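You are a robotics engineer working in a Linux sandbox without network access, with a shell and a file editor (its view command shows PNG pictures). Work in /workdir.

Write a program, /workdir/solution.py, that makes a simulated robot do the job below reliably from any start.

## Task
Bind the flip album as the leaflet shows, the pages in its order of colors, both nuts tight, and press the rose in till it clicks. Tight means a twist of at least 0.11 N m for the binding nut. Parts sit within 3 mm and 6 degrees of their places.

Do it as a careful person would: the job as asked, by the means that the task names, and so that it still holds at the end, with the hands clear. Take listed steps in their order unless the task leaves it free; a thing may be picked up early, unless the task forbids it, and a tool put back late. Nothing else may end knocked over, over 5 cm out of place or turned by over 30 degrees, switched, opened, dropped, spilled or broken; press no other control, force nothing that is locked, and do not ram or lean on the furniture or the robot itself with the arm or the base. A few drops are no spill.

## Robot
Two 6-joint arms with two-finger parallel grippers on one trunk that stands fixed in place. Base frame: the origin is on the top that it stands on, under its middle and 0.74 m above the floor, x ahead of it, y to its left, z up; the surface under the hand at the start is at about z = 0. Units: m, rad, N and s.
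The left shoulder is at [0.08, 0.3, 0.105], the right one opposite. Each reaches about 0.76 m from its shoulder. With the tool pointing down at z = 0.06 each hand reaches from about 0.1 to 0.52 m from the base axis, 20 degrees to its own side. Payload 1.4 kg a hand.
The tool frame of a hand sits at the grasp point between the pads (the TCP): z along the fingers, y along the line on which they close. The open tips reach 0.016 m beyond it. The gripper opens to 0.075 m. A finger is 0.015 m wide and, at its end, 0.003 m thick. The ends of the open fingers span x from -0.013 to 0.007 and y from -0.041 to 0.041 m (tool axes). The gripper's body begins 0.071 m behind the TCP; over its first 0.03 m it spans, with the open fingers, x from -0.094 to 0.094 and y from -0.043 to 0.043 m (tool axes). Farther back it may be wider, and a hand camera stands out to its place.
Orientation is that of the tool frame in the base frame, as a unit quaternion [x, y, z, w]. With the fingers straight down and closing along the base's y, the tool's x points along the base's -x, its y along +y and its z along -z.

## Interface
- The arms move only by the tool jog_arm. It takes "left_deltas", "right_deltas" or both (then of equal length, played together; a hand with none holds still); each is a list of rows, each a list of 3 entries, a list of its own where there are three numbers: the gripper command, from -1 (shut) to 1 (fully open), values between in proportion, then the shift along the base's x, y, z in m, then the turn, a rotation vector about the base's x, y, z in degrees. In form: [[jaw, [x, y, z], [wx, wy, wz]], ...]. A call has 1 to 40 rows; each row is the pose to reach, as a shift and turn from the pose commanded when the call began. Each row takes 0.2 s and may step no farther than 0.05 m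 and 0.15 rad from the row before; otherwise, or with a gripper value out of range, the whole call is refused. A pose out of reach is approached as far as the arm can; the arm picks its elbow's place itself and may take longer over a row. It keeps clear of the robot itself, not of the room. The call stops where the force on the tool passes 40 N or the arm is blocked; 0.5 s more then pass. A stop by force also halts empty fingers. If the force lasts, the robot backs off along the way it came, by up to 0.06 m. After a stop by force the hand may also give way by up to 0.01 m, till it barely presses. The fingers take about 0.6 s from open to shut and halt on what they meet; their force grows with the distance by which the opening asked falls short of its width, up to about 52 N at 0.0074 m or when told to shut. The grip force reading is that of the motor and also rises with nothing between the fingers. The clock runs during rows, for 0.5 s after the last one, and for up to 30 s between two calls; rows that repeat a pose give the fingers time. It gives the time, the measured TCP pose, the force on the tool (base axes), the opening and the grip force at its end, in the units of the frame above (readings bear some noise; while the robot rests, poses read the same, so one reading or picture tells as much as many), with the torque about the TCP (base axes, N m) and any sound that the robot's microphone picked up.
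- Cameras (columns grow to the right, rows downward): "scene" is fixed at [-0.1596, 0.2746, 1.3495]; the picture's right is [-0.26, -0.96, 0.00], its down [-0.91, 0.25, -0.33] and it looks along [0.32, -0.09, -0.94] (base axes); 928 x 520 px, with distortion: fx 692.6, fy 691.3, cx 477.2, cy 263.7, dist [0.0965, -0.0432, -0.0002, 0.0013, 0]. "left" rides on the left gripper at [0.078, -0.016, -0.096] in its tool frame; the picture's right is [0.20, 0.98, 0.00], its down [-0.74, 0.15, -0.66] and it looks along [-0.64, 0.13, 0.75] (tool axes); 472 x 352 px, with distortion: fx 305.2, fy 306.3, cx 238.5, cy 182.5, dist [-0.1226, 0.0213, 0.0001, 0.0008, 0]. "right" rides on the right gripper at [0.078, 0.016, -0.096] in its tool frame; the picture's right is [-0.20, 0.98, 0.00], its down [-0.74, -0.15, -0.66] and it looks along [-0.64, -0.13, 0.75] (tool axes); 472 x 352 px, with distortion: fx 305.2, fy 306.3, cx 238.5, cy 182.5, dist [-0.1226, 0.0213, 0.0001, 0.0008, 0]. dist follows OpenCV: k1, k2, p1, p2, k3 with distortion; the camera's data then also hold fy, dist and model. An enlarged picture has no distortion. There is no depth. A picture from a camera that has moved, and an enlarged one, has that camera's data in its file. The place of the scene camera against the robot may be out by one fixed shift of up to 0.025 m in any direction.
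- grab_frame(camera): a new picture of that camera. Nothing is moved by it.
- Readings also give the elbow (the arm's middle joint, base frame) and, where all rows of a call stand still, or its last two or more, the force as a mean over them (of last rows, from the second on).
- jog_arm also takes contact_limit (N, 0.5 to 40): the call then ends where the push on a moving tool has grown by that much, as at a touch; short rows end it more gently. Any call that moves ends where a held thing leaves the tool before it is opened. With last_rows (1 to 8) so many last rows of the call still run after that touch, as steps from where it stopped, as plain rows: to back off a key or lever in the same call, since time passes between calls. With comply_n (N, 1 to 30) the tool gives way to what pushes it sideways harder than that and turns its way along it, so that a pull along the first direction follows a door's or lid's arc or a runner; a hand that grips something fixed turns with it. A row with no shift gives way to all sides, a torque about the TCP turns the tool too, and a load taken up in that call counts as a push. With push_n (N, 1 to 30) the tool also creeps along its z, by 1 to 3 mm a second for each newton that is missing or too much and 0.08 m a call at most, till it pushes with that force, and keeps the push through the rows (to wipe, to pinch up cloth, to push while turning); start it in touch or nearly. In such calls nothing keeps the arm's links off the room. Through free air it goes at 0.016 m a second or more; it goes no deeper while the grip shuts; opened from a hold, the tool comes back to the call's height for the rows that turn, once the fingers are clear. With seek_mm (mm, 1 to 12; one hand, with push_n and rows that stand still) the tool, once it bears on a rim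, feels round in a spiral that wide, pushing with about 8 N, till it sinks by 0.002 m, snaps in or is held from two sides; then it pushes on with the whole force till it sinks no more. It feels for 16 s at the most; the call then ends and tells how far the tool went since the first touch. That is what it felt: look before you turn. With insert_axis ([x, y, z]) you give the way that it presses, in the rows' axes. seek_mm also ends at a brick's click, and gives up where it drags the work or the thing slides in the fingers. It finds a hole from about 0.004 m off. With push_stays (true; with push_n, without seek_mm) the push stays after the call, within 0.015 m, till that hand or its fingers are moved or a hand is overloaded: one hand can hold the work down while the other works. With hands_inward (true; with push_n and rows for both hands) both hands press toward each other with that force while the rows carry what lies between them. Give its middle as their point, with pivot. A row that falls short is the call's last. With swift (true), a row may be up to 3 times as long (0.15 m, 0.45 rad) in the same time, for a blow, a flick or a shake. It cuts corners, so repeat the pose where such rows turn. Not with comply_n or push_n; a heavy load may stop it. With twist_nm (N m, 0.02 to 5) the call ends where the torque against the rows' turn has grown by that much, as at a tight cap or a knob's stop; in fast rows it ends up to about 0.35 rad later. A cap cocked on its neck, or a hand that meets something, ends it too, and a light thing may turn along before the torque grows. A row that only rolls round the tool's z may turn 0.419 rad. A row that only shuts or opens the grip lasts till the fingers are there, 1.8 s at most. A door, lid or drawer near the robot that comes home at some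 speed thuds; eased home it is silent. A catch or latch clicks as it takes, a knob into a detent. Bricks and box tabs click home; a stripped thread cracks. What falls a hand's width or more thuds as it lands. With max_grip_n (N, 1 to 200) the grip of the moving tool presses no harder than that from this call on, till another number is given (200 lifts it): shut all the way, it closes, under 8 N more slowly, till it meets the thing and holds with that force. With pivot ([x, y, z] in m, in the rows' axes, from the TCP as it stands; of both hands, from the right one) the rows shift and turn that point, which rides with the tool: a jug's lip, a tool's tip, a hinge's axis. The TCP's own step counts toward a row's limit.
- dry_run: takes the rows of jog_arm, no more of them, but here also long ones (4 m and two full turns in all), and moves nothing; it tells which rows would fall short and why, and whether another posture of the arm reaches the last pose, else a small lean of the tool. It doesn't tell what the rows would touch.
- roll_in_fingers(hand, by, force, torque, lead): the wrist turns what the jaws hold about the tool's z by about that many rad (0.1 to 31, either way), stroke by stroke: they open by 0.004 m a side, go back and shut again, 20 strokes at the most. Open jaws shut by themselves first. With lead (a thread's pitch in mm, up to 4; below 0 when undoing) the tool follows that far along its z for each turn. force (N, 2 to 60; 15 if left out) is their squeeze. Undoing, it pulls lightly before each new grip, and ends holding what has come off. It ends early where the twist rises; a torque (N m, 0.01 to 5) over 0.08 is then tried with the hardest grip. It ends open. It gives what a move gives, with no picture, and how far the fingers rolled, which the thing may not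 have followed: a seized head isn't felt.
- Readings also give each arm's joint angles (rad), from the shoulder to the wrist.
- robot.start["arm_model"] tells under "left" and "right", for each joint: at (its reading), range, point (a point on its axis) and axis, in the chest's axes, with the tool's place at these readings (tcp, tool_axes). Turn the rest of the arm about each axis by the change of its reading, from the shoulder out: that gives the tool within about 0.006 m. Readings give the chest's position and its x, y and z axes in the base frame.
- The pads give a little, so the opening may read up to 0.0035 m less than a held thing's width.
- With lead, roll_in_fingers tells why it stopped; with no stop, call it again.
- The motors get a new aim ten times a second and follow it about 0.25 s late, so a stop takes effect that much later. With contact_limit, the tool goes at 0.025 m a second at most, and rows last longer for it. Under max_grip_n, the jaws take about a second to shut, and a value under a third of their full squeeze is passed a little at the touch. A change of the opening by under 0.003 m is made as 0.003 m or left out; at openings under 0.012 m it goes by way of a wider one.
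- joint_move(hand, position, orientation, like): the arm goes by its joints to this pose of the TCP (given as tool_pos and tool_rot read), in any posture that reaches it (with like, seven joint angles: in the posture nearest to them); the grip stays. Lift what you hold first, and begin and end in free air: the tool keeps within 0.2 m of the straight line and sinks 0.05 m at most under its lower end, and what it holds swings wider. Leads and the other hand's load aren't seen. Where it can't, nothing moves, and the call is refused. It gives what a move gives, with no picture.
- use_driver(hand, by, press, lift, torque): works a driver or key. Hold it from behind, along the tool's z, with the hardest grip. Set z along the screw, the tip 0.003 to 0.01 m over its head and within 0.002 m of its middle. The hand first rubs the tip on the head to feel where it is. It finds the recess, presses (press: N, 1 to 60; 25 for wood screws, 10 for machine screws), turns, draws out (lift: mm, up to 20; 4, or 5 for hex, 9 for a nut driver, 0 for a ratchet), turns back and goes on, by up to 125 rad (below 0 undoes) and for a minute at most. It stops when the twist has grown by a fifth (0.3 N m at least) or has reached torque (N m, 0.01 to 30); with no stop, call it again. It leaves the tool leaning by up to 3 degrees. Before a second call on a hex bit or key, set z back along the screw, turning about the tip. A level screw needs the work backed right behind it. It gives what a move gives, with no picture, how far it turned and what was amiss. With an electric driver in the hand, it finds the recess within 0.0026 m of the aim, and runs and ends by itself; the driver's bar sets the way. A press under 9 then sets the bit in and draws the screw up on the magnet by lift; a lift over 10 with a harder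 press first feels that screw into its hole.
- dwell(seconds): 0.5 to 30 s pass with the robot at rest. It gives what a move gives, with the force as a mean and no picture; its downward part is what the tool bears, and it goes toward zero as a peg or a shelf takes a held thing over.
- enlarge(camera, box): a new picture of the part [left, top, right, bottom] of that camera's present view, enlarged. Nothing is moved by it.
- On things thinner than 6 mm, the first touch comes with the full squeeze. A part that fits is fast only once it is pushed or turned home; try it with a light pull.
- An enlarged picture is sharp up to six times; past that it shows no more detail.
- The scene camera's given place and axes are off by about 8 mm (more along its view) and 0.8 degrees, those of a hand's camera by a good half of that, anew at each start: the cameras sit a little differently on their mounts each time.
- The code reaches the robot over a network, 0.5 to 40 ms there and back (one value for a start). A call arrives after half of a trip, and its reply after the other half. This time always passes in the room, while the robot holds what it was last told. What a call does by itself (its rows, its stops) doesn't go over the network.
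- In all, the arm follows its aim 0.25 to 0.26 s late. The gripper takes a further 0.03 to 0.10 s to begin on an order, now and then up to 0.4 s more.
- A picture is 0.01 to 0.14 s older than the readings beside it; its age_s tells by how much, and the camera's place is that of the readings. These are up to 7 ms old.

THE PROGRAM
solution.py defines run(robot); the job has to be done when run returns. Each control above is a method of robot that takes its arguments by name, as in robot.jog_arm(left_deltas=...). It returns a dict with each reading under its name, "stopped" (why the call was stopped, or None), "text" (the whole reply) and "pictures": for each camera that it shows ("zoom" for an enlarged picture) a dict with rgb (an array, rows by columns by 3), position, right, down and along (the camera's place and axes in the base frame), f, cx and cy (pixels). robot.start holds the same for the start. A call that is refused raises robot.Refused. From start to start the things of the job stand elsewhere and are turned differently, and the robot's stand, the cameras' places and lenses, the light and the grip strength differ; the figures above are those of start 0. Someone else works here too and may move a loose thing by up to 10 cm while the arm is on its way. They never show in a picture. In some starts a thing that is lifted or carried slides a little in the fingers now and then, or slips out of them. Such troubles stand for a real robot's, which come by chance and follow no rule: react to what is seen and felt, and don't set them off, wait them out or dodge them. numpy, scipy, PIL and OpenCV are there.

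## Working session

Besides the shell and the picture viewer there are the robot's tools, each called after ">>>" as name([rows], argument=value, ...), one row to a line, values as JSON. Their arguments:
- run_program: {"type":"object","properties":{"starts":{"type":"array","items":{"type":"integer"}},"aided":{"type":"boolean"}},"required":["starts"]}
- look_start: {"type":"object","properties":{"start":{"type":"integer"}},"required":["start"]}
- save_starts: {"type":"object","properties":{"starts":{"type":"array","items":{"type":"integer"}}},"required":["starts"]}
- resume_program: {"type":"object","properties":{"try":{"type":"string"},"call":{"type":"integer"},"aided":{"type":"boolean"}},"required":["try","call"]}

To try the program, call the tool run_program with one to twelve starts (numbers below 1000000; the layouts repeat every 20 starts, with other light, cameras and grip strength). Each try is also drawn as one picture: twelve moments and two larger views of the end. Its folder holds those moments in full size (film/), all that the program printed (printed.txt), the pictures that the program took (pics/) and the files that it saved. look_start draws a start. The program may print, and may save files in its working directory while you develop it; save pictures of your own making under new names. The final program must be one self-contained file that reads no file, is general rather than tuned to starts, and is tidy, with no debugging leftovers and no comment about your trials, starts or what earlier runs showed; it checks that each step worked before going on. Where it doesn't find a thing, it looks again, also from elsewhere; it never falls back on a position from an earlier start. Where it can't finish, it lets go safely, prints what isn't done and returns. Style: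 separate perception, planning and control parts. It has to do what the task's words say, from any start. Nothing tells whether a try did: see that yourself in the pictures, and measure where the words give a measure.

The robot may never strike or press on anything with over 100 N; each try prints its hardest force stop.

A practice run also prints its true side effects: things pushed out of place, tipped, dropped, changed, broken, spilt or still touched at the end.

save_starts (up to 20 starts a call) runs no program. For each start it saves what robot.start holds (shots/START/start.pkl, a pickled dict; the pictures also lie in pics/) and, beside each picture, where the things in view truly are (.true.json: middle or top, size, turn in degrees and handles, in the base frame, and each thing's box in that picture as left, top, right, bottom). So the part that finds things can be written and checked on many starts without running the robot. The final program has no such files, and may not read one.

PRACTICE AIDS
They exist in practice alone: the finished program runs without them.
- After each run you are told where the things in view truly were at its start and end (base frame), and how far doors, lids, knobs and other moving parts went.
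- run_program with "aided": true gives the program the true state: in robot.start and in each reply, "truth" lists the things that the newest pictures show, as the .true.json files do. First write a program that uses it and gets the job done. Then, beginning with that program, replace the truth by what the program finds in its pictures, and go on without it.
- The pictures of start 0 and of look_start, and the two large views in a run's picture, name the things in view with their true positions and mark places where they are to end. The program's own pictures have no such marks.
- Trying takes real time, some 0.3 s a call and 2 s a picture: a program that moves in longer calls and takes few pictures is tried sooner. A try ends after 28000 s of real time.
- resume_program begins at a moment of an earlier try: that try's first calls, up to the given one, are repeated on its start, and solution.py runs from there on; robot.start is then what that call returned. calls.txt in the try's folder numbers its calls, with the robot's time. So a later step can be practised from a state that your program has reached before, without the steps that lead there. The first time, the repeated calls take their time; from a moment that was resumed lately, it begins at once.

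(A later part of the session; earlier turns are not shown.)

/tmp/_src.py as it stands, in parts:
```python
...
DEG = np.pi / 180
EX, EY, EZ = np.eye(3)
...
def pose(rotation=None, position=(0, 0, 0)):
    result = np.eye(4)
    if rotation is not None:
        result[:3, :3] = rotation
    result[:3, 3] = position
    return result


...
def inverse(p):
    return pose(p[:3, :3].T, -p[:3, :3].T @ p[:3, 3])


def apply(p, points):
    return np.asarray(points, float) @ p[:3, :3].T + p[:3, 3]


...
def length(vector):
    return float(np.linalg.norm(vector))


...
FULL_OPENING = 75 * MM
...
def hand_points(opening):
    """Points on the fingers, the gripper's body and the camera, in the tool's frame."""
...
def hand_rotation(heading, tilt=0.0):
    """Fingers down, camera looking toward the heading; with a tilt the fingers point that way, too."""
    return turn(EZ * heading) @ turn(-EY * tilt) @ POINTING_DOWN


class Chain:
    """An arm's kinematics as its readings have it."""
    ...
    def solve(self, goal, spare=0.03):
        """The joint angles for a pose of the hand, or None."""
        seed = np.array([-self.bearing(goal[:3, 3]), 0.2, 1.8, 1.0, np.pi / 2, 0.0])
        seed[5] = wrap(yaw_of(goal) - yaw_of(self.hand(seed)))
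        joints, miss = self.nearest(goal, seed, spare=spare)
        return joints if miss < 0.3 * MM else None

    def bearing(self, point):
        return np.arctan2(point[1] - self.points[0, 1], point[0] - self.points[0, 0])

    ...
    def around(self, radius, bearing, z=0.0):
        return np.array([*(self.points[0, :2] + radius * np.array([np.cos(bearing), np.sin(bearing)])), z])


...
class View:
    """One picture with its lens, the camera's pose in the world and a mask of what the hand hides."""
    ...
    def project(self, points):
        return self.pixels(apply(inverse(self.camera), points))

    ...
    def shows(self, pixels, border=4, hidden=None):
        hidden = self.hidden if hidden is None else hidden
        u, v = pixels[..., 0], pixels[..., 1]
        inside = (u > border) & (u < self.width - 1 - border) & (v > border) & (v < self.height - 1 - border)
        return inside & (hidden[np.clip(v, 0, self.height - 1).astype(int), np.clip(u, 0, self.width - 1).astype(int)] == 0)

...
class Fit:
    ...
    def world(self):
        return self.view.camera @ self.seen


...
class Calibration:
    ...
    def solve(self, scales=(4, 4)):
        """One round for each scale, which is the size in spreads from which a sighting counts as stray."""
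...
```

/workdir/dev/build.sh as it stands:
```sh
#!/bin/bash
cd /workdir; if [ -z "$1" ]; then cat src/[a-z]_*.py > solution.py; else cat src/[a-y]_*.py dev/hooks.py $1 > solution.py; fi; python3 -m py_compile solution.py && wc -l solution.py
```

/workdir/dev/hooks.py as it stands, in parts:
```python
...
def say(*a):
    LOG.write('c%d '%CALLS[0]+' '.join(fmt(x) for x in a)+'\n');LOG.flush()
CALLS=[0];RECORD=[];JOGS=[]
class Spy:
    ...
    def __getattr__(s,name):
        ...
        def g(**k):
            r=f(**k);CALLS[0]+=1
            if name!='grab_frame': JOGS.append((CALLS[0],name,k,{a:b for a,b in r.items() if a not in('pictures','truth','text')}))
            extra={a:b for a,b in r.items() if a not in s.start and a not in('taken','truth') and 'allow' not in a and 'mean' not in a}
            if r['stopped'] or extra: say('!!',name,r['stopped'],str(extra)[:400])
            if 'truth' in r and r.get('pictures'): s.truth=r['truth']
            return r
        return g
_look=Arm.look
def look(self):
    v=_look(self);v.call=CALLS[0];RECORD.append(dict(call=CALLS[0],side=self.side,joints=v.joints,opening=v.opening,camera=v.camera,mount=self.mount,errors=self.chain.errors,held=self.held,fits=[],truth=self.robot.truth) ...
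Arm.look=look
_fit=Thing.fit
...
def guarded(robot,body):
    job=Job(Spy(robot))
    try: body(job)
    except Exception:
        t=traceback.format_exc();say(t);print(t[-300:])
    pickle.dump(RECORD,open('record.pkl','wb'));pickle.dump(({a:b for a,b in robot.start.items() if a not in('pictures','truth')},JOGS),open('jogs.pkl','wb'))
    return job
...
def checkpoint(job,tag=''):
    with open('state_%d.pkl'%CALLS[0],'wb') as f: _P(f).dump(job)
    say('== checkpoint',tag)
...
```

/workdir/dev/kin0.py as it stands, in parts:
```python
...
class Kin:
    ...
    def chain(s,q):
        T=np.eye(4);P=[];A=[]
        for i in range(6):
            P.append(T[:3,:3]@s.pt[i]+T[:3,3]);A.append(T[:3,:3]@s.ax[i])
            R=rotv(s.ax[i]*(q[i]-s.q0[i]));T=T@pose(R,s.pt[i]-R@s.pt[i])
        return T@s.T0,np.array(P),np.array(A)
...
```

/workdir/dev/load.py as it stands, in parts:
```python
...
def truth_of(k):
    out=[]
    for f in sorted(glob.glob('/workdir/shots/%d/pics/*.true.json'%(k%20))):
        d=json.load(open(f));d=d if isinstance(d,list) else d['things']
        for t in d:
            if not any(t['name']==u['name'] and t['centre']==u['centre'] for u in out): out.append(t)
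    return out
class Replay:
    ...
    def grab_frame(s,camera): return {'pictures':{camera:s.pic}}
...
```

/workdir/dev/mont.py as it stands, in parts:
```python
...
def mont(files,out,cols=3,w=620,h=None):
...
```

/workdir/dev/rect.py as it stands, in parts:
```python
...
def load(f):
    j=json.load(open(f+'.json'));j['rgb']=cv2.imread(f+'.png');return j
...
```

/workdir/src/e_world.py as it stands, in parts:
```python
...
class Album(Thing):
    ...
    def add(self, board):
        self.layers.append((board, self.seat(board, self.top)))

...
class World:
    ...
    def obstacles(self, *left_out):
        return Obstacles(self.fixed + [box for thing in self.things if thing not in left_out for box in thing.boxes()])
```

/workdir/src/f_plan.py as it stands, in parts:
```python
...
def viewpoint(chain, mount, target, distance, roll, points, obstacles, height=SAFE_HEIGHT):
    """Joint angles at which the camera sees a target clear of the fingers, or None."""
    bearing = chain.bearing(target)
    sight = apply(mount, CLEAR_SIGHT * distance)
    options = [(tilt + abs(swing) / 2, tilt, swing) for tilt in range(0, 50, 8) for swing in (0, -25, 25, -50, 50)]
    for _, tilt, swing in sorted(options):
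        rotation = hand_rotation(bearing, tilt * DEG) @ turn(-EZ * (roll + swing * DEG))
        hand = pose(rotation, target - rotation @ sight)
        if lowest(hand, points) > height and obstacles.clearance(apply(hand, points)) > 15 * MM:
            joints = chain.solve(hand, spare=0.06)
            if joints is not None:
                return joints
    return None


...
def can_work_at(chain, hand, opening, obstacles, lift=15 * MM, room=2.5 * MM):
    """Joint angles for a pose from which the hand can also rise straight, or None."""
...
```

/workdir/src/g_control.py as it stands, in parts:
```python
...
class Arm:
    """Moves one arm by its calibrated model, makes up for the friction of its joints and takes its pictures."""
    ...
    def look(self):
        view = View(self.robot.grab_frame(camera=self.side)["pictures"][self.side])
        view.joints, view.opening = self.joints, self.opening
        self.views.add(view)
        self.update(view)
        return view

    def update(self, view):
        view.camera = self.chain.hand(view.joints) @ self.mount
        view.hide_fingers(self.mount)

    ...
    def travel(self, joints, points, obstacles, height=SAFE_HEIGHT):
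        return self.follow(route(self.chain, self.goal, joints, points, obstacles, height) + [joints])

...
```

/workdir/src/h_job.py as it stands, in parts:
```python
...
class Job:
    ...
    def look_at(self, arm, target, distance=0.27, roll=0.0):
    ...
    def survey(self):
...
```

View /workdir/v/a.png

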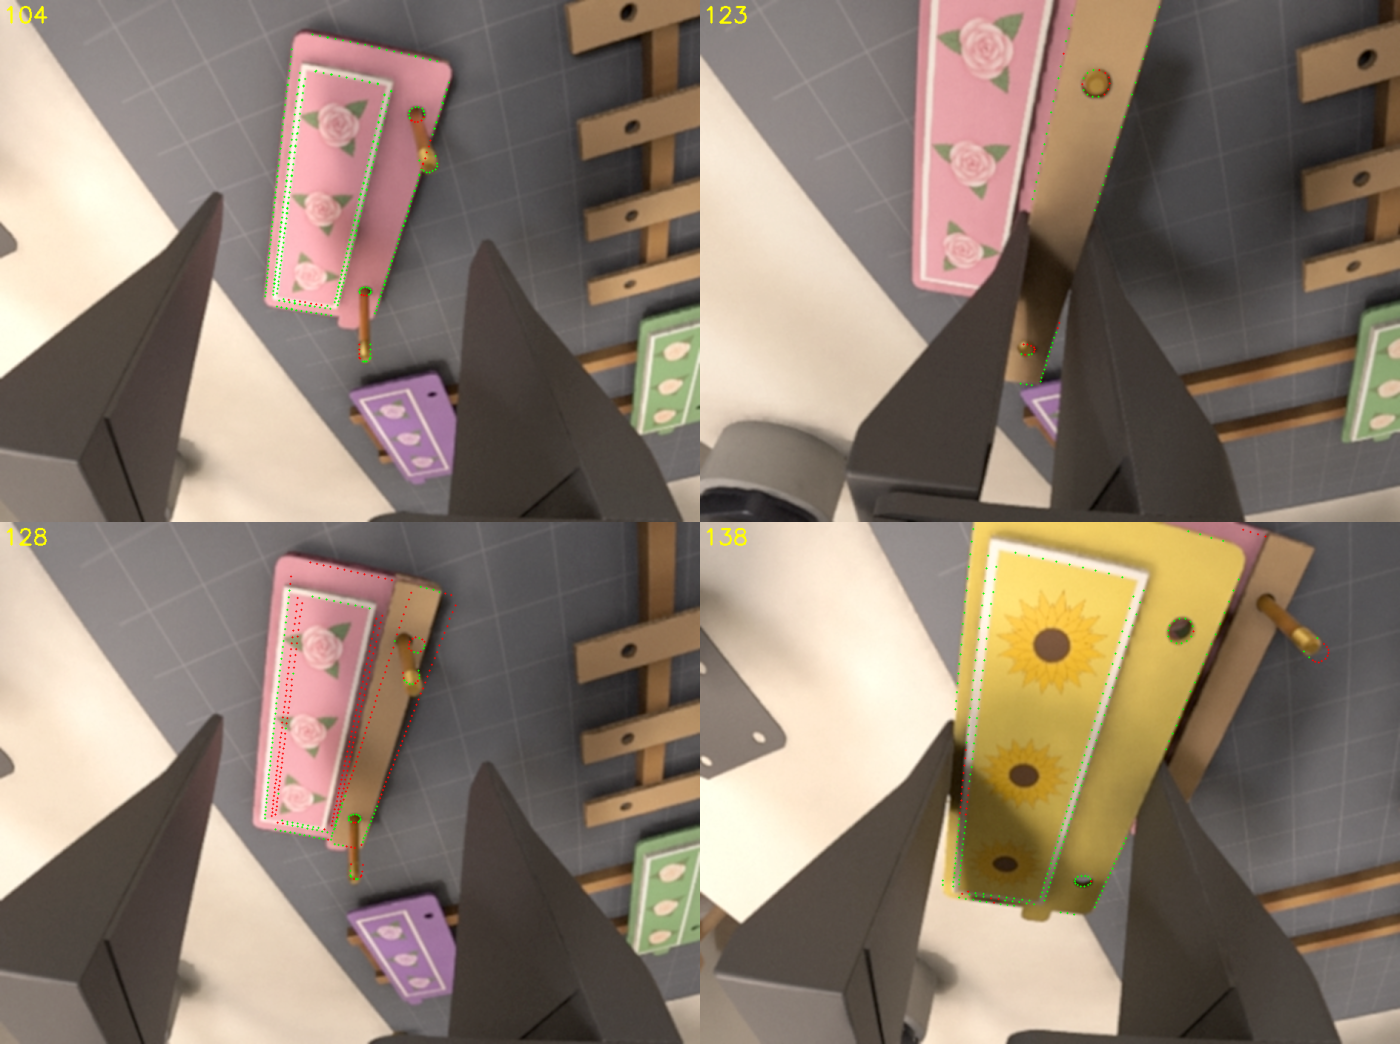

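```bash
cd /workdir && cat dev/mont.py dev/t5.py; ls shots/0/pics; python3 - <<'E'
import cv2,sys,glob
sys.path.insert(0,'dev')
from mont import mont
ims=[]
for k in (0,4,6,9,14,18):
    im=cv2.imread(glob.glob('shots/%d/pics/*scene.png'%k)[0]);im=im[60:420,200:860];cv2.putText(im,str(k),(4,30),0,1,(0,255,255),2);ims.append(im)
mont(ims,'v/a.png',2,780)
E
```

```text
import sys, cv2, numpy as np, os
def mont(files,out,cols=3,w=620,h=None):
    ims=[cv2.imread(f) if isinstance(f,str) else f for f in files]
    ims=[cv2.resize(i,(w,int(w*i.shape[0]/i.shape[1])),interpolation=cv2.INTER_CUBIC if w>i.shape[1] else cv2.INTER_AREA) for i in ims]
    h=max(i.shape[0] for i in ims);rows=(len(ims)+cols-1)//cols
    M=np.zeros((rows*h,cols*w,3),np.uint8)
    for k,i in enumerate(ims):
        if isinstance(files[k],str): cv2.putText(i,os.path.basename(files[k])[:-4],(4,16),0,0.5,(0,255,255),1)
        M[k//cols*h:k//cols*h+i.shape[0],k%cols*w:k%cols*w+w]=i
    cv2.imwrite(out,M)
if __name__=='__main__': mont(sys.argv[4:],sys.argv[1],int(sys.argv[2]),int(sys.argv[3]))
from load import *
rows=[]
for run in sorted(glob.glob('runs/009_*')):
    D,arms,views=calibrated(run);row=[]
    for name,n in (('paper rose',4),('binding nut',5)):
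        c=[]
        for t in D['truth']:
            if t['name']!=name: continue
            P=apply(D['G'],t['centre'])
            for v in views:
                px=v.project(P);d=length(P-v.camera[:3,3])
                if v.shows(px,12) and d<.4 and apply(inverse(v.camera),P)[2]>.6*d: c.append((d,cv2.resize(cv2.getRectSubPix(v.rgb,(int(305*.05/d),)*2,tuple(px)),(130,130),interpolation=cv2.INTER_CUBIC)[...,::-1]))
        c.sort(key=lambda x:x[0]);c=[x[1] for x in c[:n]];row+=c+[np.zeros((130,130,3),np.uint8)]*(n-len(c))
    r=np.hstack(row);cv2.putText(r,run[14:],(2,14),0,.5,(0,255,255));rows.append(r)
cv2.imwrite('v/a.png',np.vstack(rows))
000_left.json
000_left.png
000_left.true.json
000_right.json
000_right.png
000_right.true.json
000_scene.json
000_scene.png
000_scene.true.json
```

View /workdir/v/a.png

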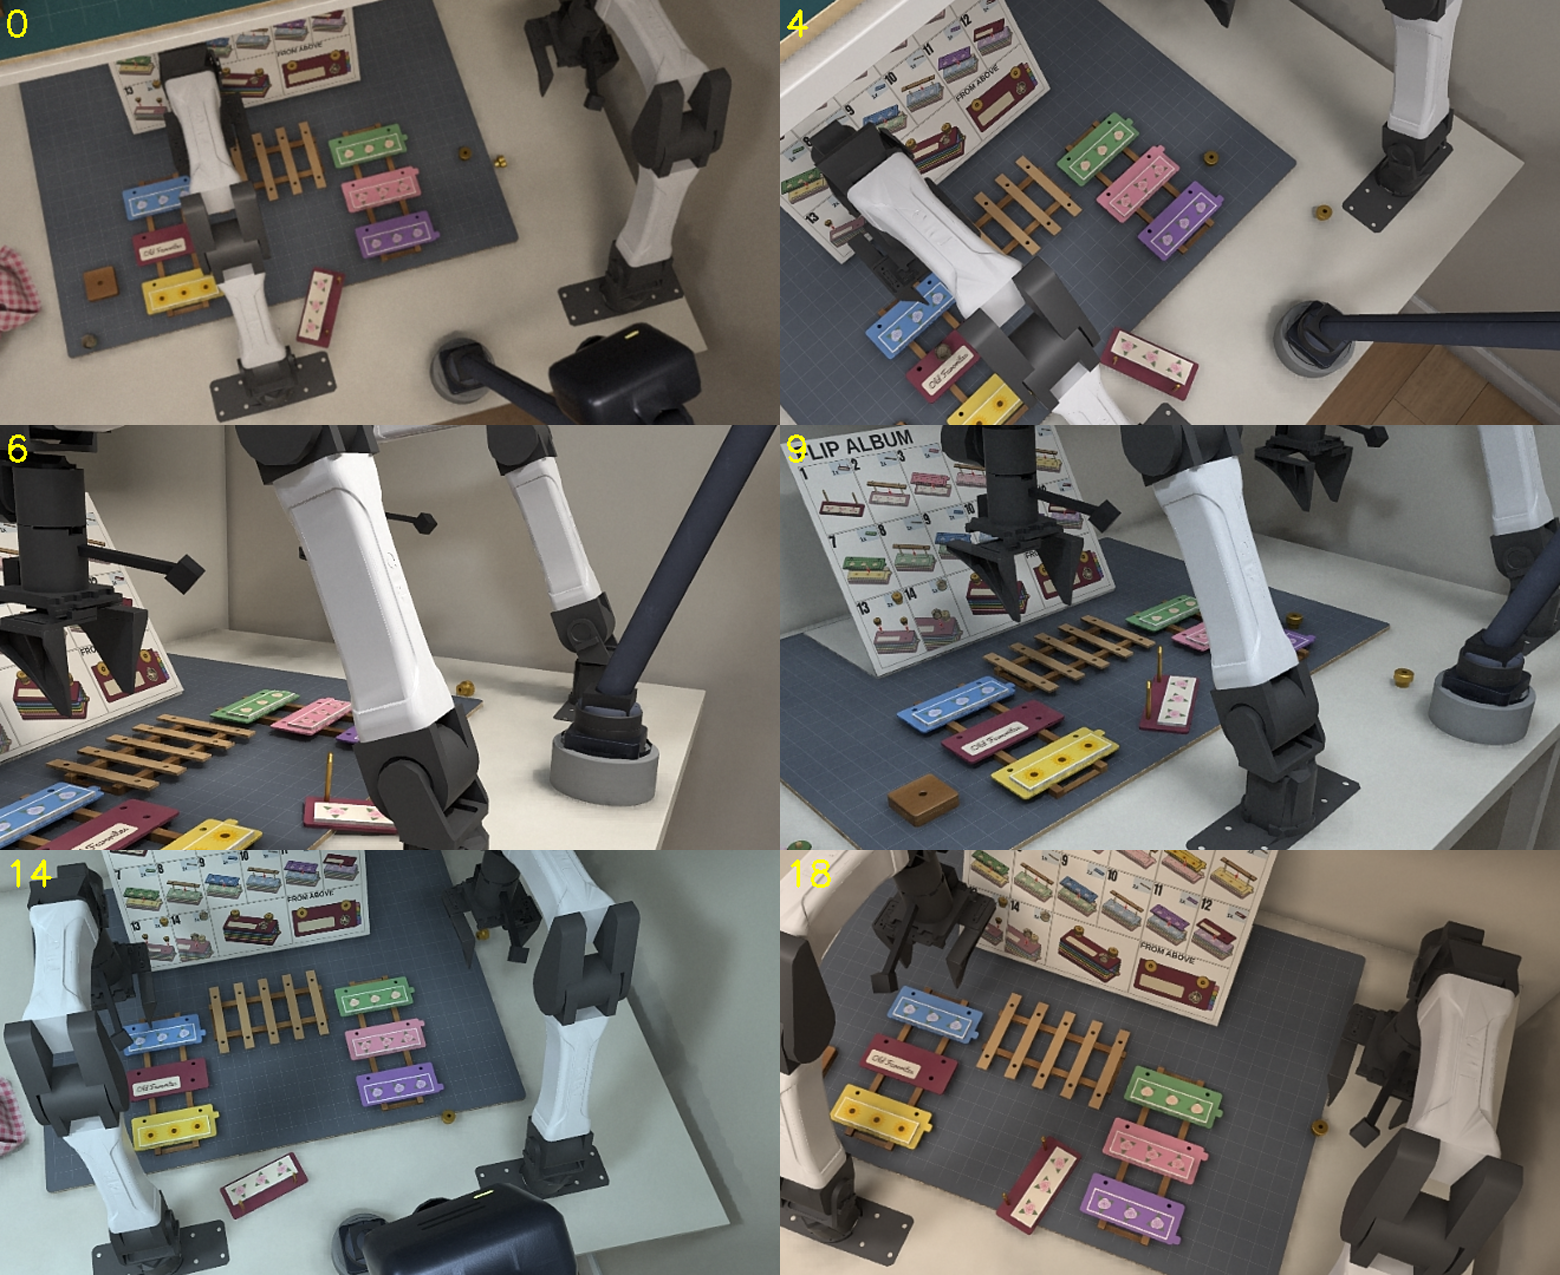

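```bash
cd /workdir && PYTHONPATH=dev python3 dev/t5.py && python3 - <<'E'
import sys;sys.path.insert(0,'dev')
from load import *
for k in range(20):
    T=truth_of(k)
    print(k,[(t['name'][:7],np.round(np.array(t['centre'])*1e3).astype(int).tolist(),np.round(np.array(t['size'])*1e3).astype(int).tolist()) for t in T if t['name'] in('paper rose',)],[np.round(np.array(t['centre'])*1e3).astype(int).tolist() for t in T if t['name']=='binding nut'])
print([t for t in truth_of(0) if t['name'] in('paper rose','binding nut') or 'holder' in t['name']])
print(set(t['name'] for k in range(20) for t in truth_of(k)))
E
```

```text
Traceback (most recent call last):
  File "/workdir/dev/t5.py", line 1, in <module>
    from load import *
  File "/workdir/dev/load.py", line 3, in <module>
    from mont import mont
  File "/workdir/dev/mont.py", line 1, in <module>
    import sys, cv2, numpy as np, os
ModuleNotFoundError: No module named 'cv2'
```

View /workdir/v/a.png

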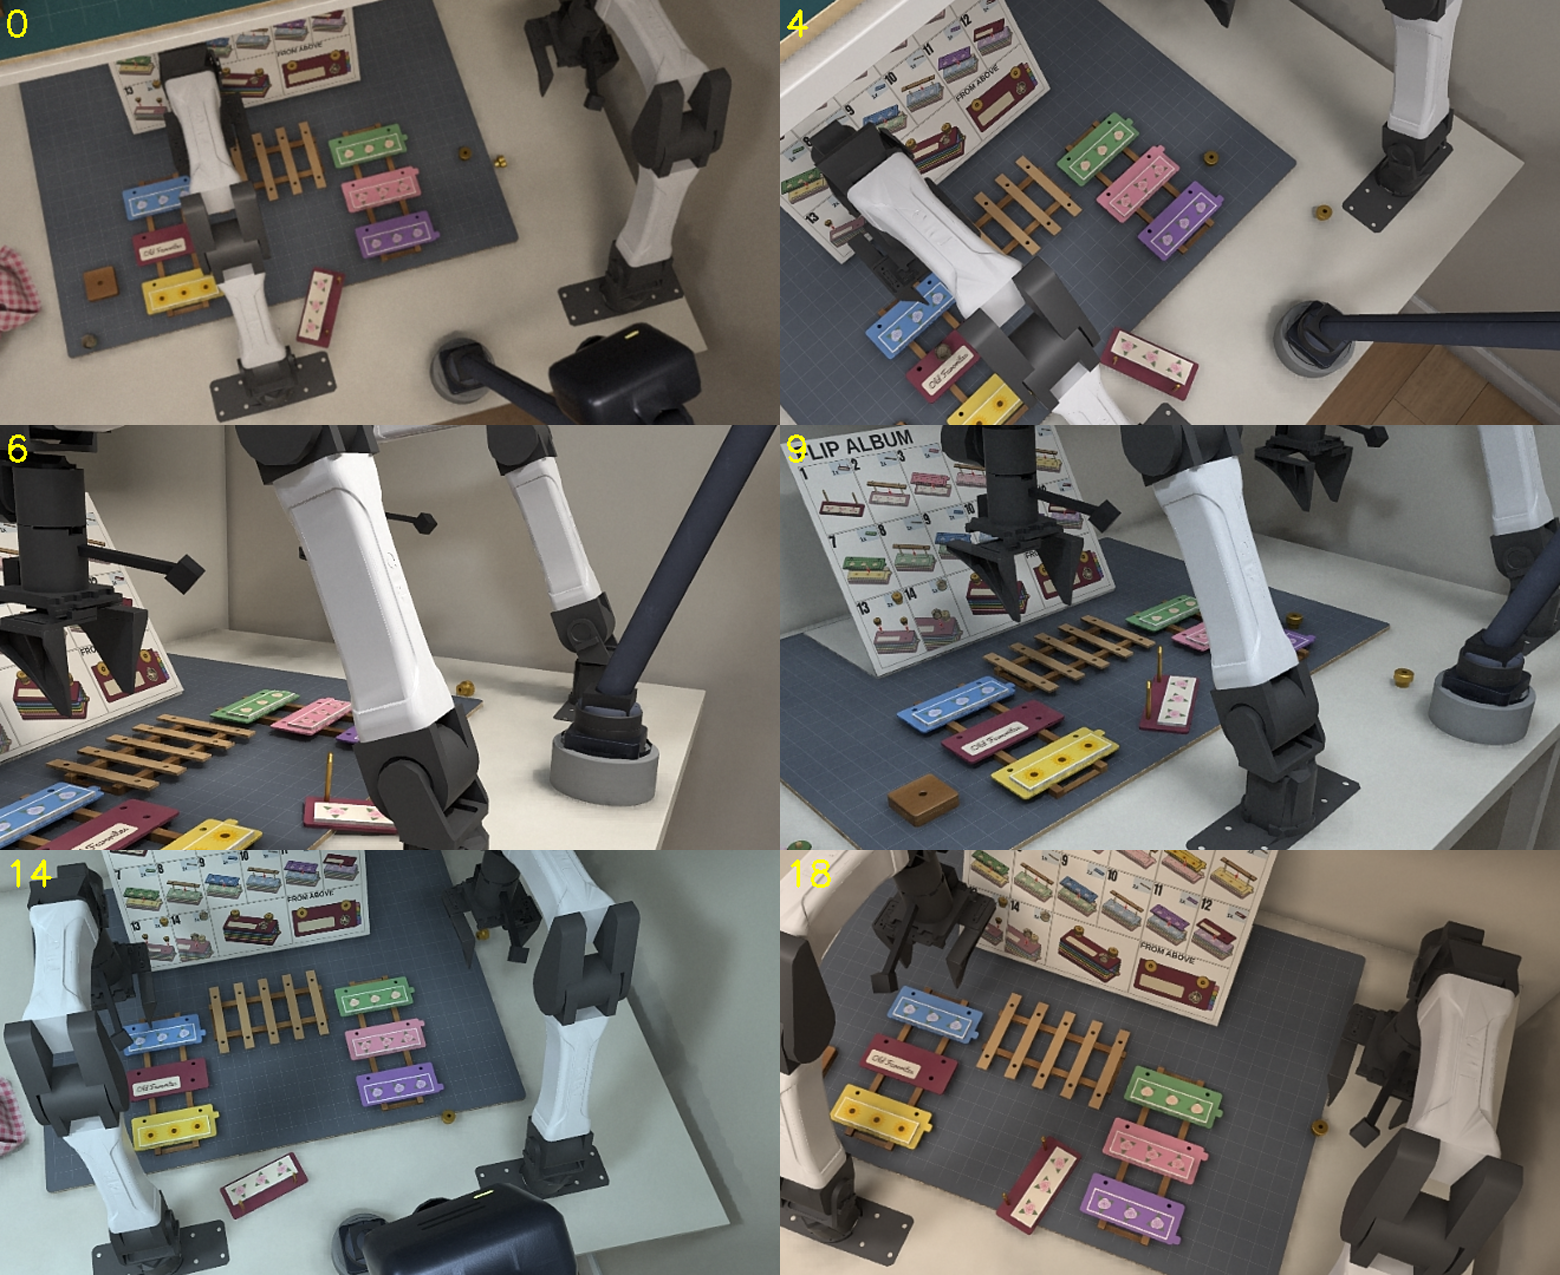

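```bash
cd /workdir && python3 dev/t5.py && python3 - <<'E'
import sys;sys.path.insert(0,'dev')
from load import *
for k in range(20):
    T=truth_of(k)
    print(k,[(np.round(np.array(t['centre'])*1e3).astype(int).tolist(),np.round(np.array(t['size'])*1e3).astype(int).tolist()) for t in T if t['name'] in('paper rose',)],[np.round(np.array(t['centre'])*1e3).astype(int).tolist() for t in T if t['name']=='binding nut'])
print([t for t in truth_of(0) if t['name'] in('paper rose',) or 'holder' in t['name']])
print(set(t['name'] for k in range(20) for t in truth_of(k)))
E
```

```text
0 [([207, 570, 16], [22, 22, 19])] [[365, -126, 15], [336, -183, 10]]
1 [([387, 513, 16], [22, 22, 19])] [[368, -170, 15], [204, -192, 15]]
2 [] [[213, -184, 15], [157, -75, 9]]
3 [([332, 437, 16], [22, 22, 19])] [[271, -162, 15], [189, -178, 15]]
4 [([359, 364, 29], [22, 22, 19])] [[105, -169, 9], [285, -121, 15]]
5 [([186, 472, 16], [22, 22, 19])] [[434, -69, 15], [189, -119, 15]]
6 [([340, 455, 16], [22, 22, 19])] [[225, -243, 11], [353, -210, 15]]
7 [([493, 383, 16], [22, 22, 19])] [[381, -146, 15], [185, -165, 15]]
8 [([144, 462, 16], [22, 22, 19])] [[143, -144, 15], [107, -56, 9]]
9 [([323, 648, 11], [22, 22, 19])] [[100, -25, 9], [284, -69, 15]]
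10 [([224, 481, 16], [22, 22, 19])] [[205, -211, 15], [141, -92, 9]]
11 [([218, 460, 16], [22, 22, 19])] [[201, -190, 15]]
12 [([336, 432, 16], [22, 22, 19])] [[313, -169, 15], [207, -183, 15]]
13 [] [[231, -119, 15], [249, -207, 15]]
14 [([336, 399, 16], [22, 22, 19])] [[182, -182, 9], [515, -340, 11]]
15 [([303, 418, 16], [22, 22, 19])] [[337, -177, 15], [22, -109, 9]]
16 [([480, 430, 16], [22, 22, 19])] [[283, -182, 15], [354, -193, 15]]
17 [([239, 565, 16], [22, 22, 19])] [[423, -174, 9], [241, -129, 15]]
18 [] [[88, -106, 9], [402, -269, 15]]
19 [([214, 413, 16], [22, 22, 19])] [[376, -261, 15], [213, -282, 15]]
[{'name': 'paper rose', 'centre': [0.207, 0.57, 0.016], 'size': [0.022, 0.022, 0.019], 'yaw': 97.0, 'tilt': 0, 'foot_top_z': [0.006, 0.025]}]
{'paper rose', 'front cover', 'spacer rest', 'spacer strip', 'back cover', 'binding nut', 'page rest', 'album page'}
```

View /workdir/v/a.png

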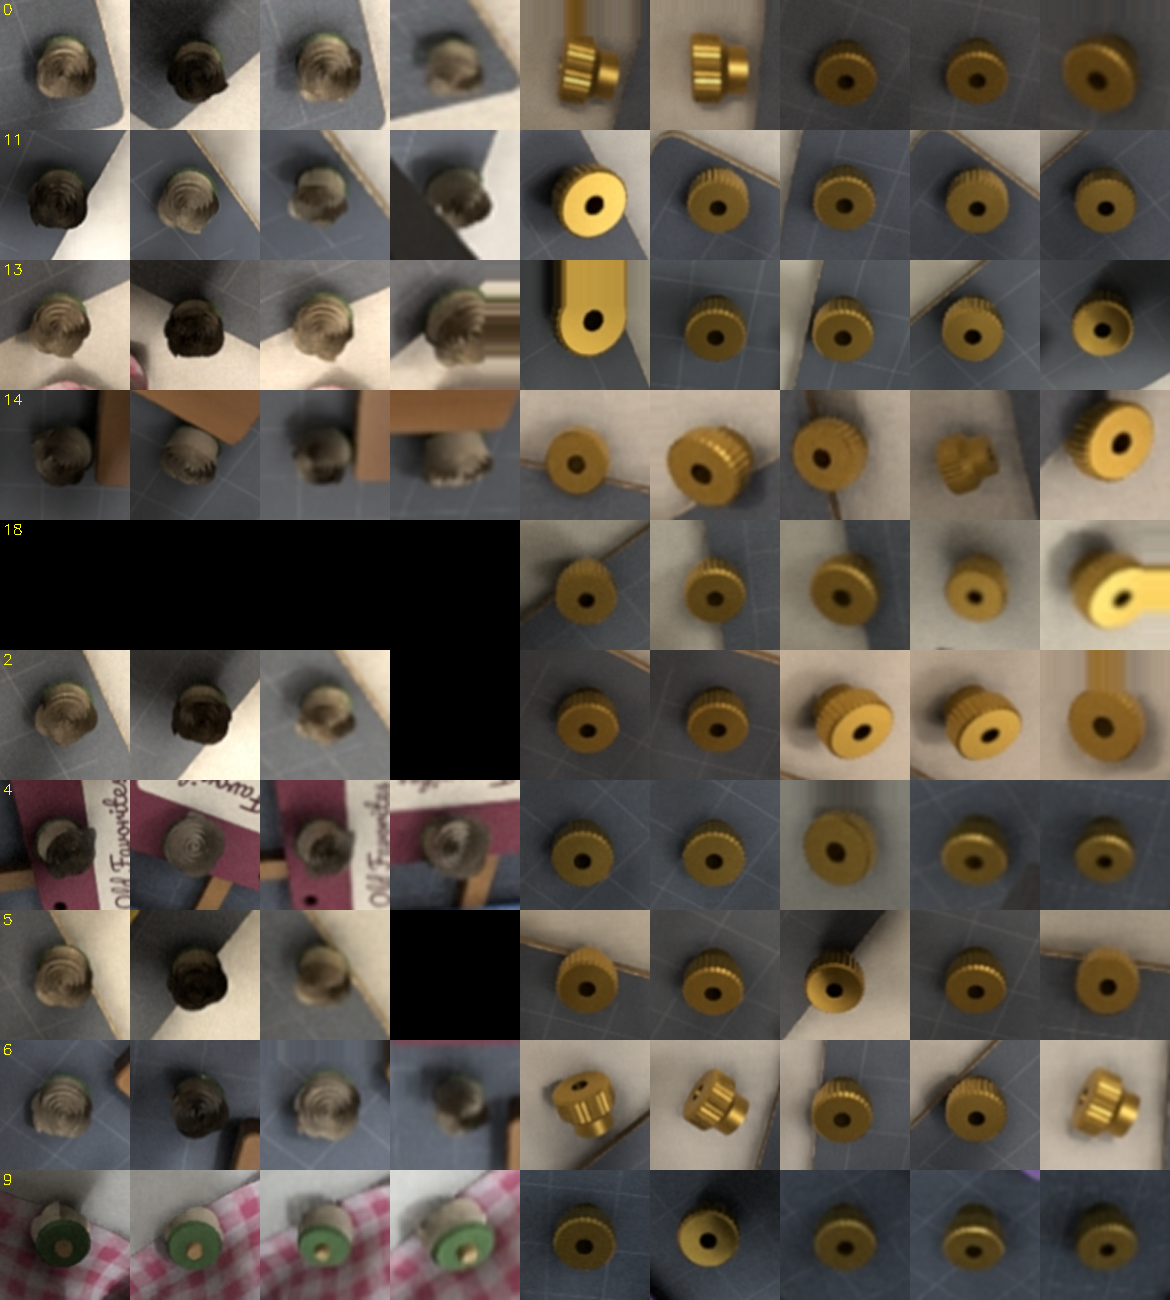

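```bash
cd /workdir && python3 - <<'E'
import sys;sys.path.insert(0,'dev')
from load import *
for k in range(20):
    T=truth_of(k)
    print(k,[(t['tilt'],t['foot_top_z']) for t in T if t['name'] in('paper rose',)],[t['tilt'] for t in T if t['name']=='binding nut'],end=' | ')
for r in (2,13,18):
    D=pickle.load(open('runs/009_start%d/out.pkl'%r,'rb'));print([t for t in D['truth'] if t['name']=='paper rose'])
E
```

```text
0 [(0, [0.006, 0.025])] [0, 72] | 1 [(0, [0.006, 0.025])] [0, 0] | 2 [] [0, 0] | 3 [(0, [0.006, 0.025])] [0, 0] | 4 [(27, [0.014, 0.043])] [0, 0] | 5 [(0, [0.006, 0.025])] [0, 0] | 6 [(0, [0.006, 0.025])] [90, 0] | 7 [(0, [0.006, 0.025])] [0, 0] | 8 [(0, [0.006, 0.025])] [0, 0] | 9 [(176, [0.0, 0.021])] [0, 0] | 10 [(0, [0.006, 0.025])] [0, 0] | 11 [(0, [0.006, 0.025])] [0] | 12 [(0, [0.006, 0.025])] [0, 0] | 13 [] [0, 0] | 14 [(27, [0.0, 0.031])] [0, 90] | 15 [(0, [0.006, 0.025])] [0, 0] | 16 [(0, [0.006, 0.025])] [0, 0] | 17 [(0, [0.006, 0.025])] [0, 0] | 18 [] [0, 0] | 19 [(0, [0.006, 0.025])] [0, 0] | [{'name': 'paper rose', 'centre': [0.19, 0.487, 0.016], 'size': [0.022, 0.022, 0.019], 'yaw': -40.0, 'tilt': 0, 'foot_top_z': [0.006, 0.025]}]
[{'name': 'paper rose', 'centre': [0.274, 0.559, 0.016], 'size': [0.022, 0.022, 0.019], 'yaw': -23.0, 'tilt': 0, 'foot_top_z': [0.006, 0.025]}]
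[{'name': 'paper rose', 'centre': [0.144, 0.35, 0.016], 'size': [0.022, 0.022, 0.019], 'yaw': 129.0, 'tilt': 0, 'foot_top_z': [0.006, 0.025]}]
```

```bash
cd /workdir && python3 - <<'E'
import re
p='src/f_plan.py';s=open(p).read()
s=s.replace('''    options = [(tilt + abs(swing) / 2, tilt, swing) for tilt in range(0, 50, 8) for swing in (0, -25, 25, -50, 50)]
''','''    options = [(abs(tilt) + abs(swing) / 2, tilt, swing) for tilt in range(-32, 50, 8) for swing in range(-100, 101, 25)]
''')
open(p,'w').write(s)
p='src/g_control.py';s=open(p).read()
s=s.replace('''    def update(self, view):
''','''    def look_closely(self, view, target, size):
        """An enlarged picture of what lies round a point that the present view shows."""
        middle = view.project(target)
        half = np.clip(size / 2 * view.focal[0] / apply(inverse(view.camera), target)[2], 20, 120)
        low = np.clip(middle - half, 0, np.array([view.width, view.height]) - 2 * half)
        box = [int(value) for value in (*low, *(low + 2 * half))]
        return self.adopt(View(self.robot.enlarge(camera=self.side, box=box)["pictures"]["zoom"]))

    def adopt(self, view):
        view.joints, view.opening = self.joints, self.opening
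        self.views.add(view)
        self.update(view)
        return view

    def update(self, view):
''')
s=s.replace('''        view = View(self.robot.grab_frame(camera=self.side)["pictures"][self.side])
        view.joints, view.opening = self.joints, self.opening
        self.views.add(view)
        self.update(view)
        return view
''','''        return self.adopt(View(self.robot.grab_frame(camera=self.side)["pictures"][self.side]))
''')
open(p,'w').write(s)
p='dev/hooks.py';s=open(p).read()
s=s.replace('''_look=Arm.look
def look(self):
    v=_look(self);v.call=CALLS[0];RECORD.append(dict(call=CALLS[0],side''','''_look=Arm.adopt
def look(self,v):
    v=_look(self,v);v.call=CALLS[0];RECORD.append(dict(call=CALLS[0],jpg=cv2.imencode('.png',v.rgb)[1] if KEEP[0] else None,lens=(v.focal,v.centre,v.dist),side''').replace('Arm.look=look','Arm.adopt=look').replace('CALLS=[0];','CALLS=[0];KEEP=[False];')
s=s.replace("if name!='grab_frame':","if name not in('grab_frame','enlarge'):")
open(p,'w').write(s)
E
cat > dev/e7.py <<'E'
def body(job):
    KEEP[0]=True
    job.survey()
    checkpoint(job,'surveyed')
    T=[];
    for r in RECORD:
        for t in (r['truth'] if isinstance(r['truth'],list) else r['truth'].get('things',[])):
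            if t['name'] in('paper rose','binding nut') and not any(length(np.subtract(t['centre'],u['centre']))<.01 for u in T): T.append(t)
    if not any(t['name']=='paper rose' for t in T): T.append(dict(name='paper rose',centre=[.144,.35,.016],tilt=0))
    for t in T:
        arm=job.left if t['name']=='paper rose' else job.right
        if t['name']!='paper rose' and not t['tilt'] and t is not T[-1]: continue
        P=np.array(t['centre'])
        for d,roll in ((.17,0),(.17,80),(.17,-80)):
            v=job.look_at(arm,P,d,roll*DEG)
            if v is None: say('noview',t['name'],roll);continue
            z=arm.look_closely(v,P,.06);z.record['target']=t
        for tilt in (0,25):
            for roll in (0,1.5,-1.5):
                hand=pose(hand_rotation(arm.chain.bearing(P)+roll,tilt*DEG),P+EZ*.05)
                j=can_work_at(arm.chain,hand,FULL_OPENING,job.world.obstacles(),lift=0,room=.01)
                if j is not None: break
            else: say('nohover',t['name'],tilt);continue
            ok=arm.travel(j,hand_points(FULL_OPENING),job.world.obstacles(),.05);v=arm.look();z=arm.look_closely(v,P,.06);z.record['target']=t;say('hover',ok,tilt,roll,z.rgb.shape)
def run(robot):
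    guarded(robot,body)
E
dev/build.sh dev/e7.py; python3 - <<'E'
import sys;sys.path.insert(0,'/workdir/dev')
from load import *
S=pickle.load(open('/workdir/shots/0/start.pkl','rb'));c=Chain(S,'left');print(c.low,c.high);print(c.points)
for tilt in (-35,-20,0,20,35):
  for roll in (0,90):
    ok=[r for r in np.arange(.04,.66,.01) if c.solve(pose(hand_rotation(roll*DEG,tilt*DEG),c.around(r,0,.025)),.05) is not None]
    print(tilt,roll,np.round([ok[0],ok[-1]],2) if ok else None)
E
```

```text
1627 solution.py
[-2.58 -1.54  0.03 -1.54  0.03 -2.06] [3.02 2.06 3.05 1.54 3.11 2.06]
[[0.06 0.3  0.06]
 [0.08 0.3  0.11]
 [0.19 0.3  0.34]
 [0.44 0.3  0.36]
 [0.48 0.3  0.29]
 [0.44 0.3  0.25]]
-35 0 [0.04 0.24]
-35 90 [0.04 0.48]
-20 0 [0.04 0.33]
-20 90 [0.04 0.49]
0 0 [0.04 0.46]
0 90 [0.04 0.5 ]
20 0 [0.04 0.55]
20 90 [0.05 0.49]
35 0 [0.08 0.61]
35 90 [0.16 0.48]
```

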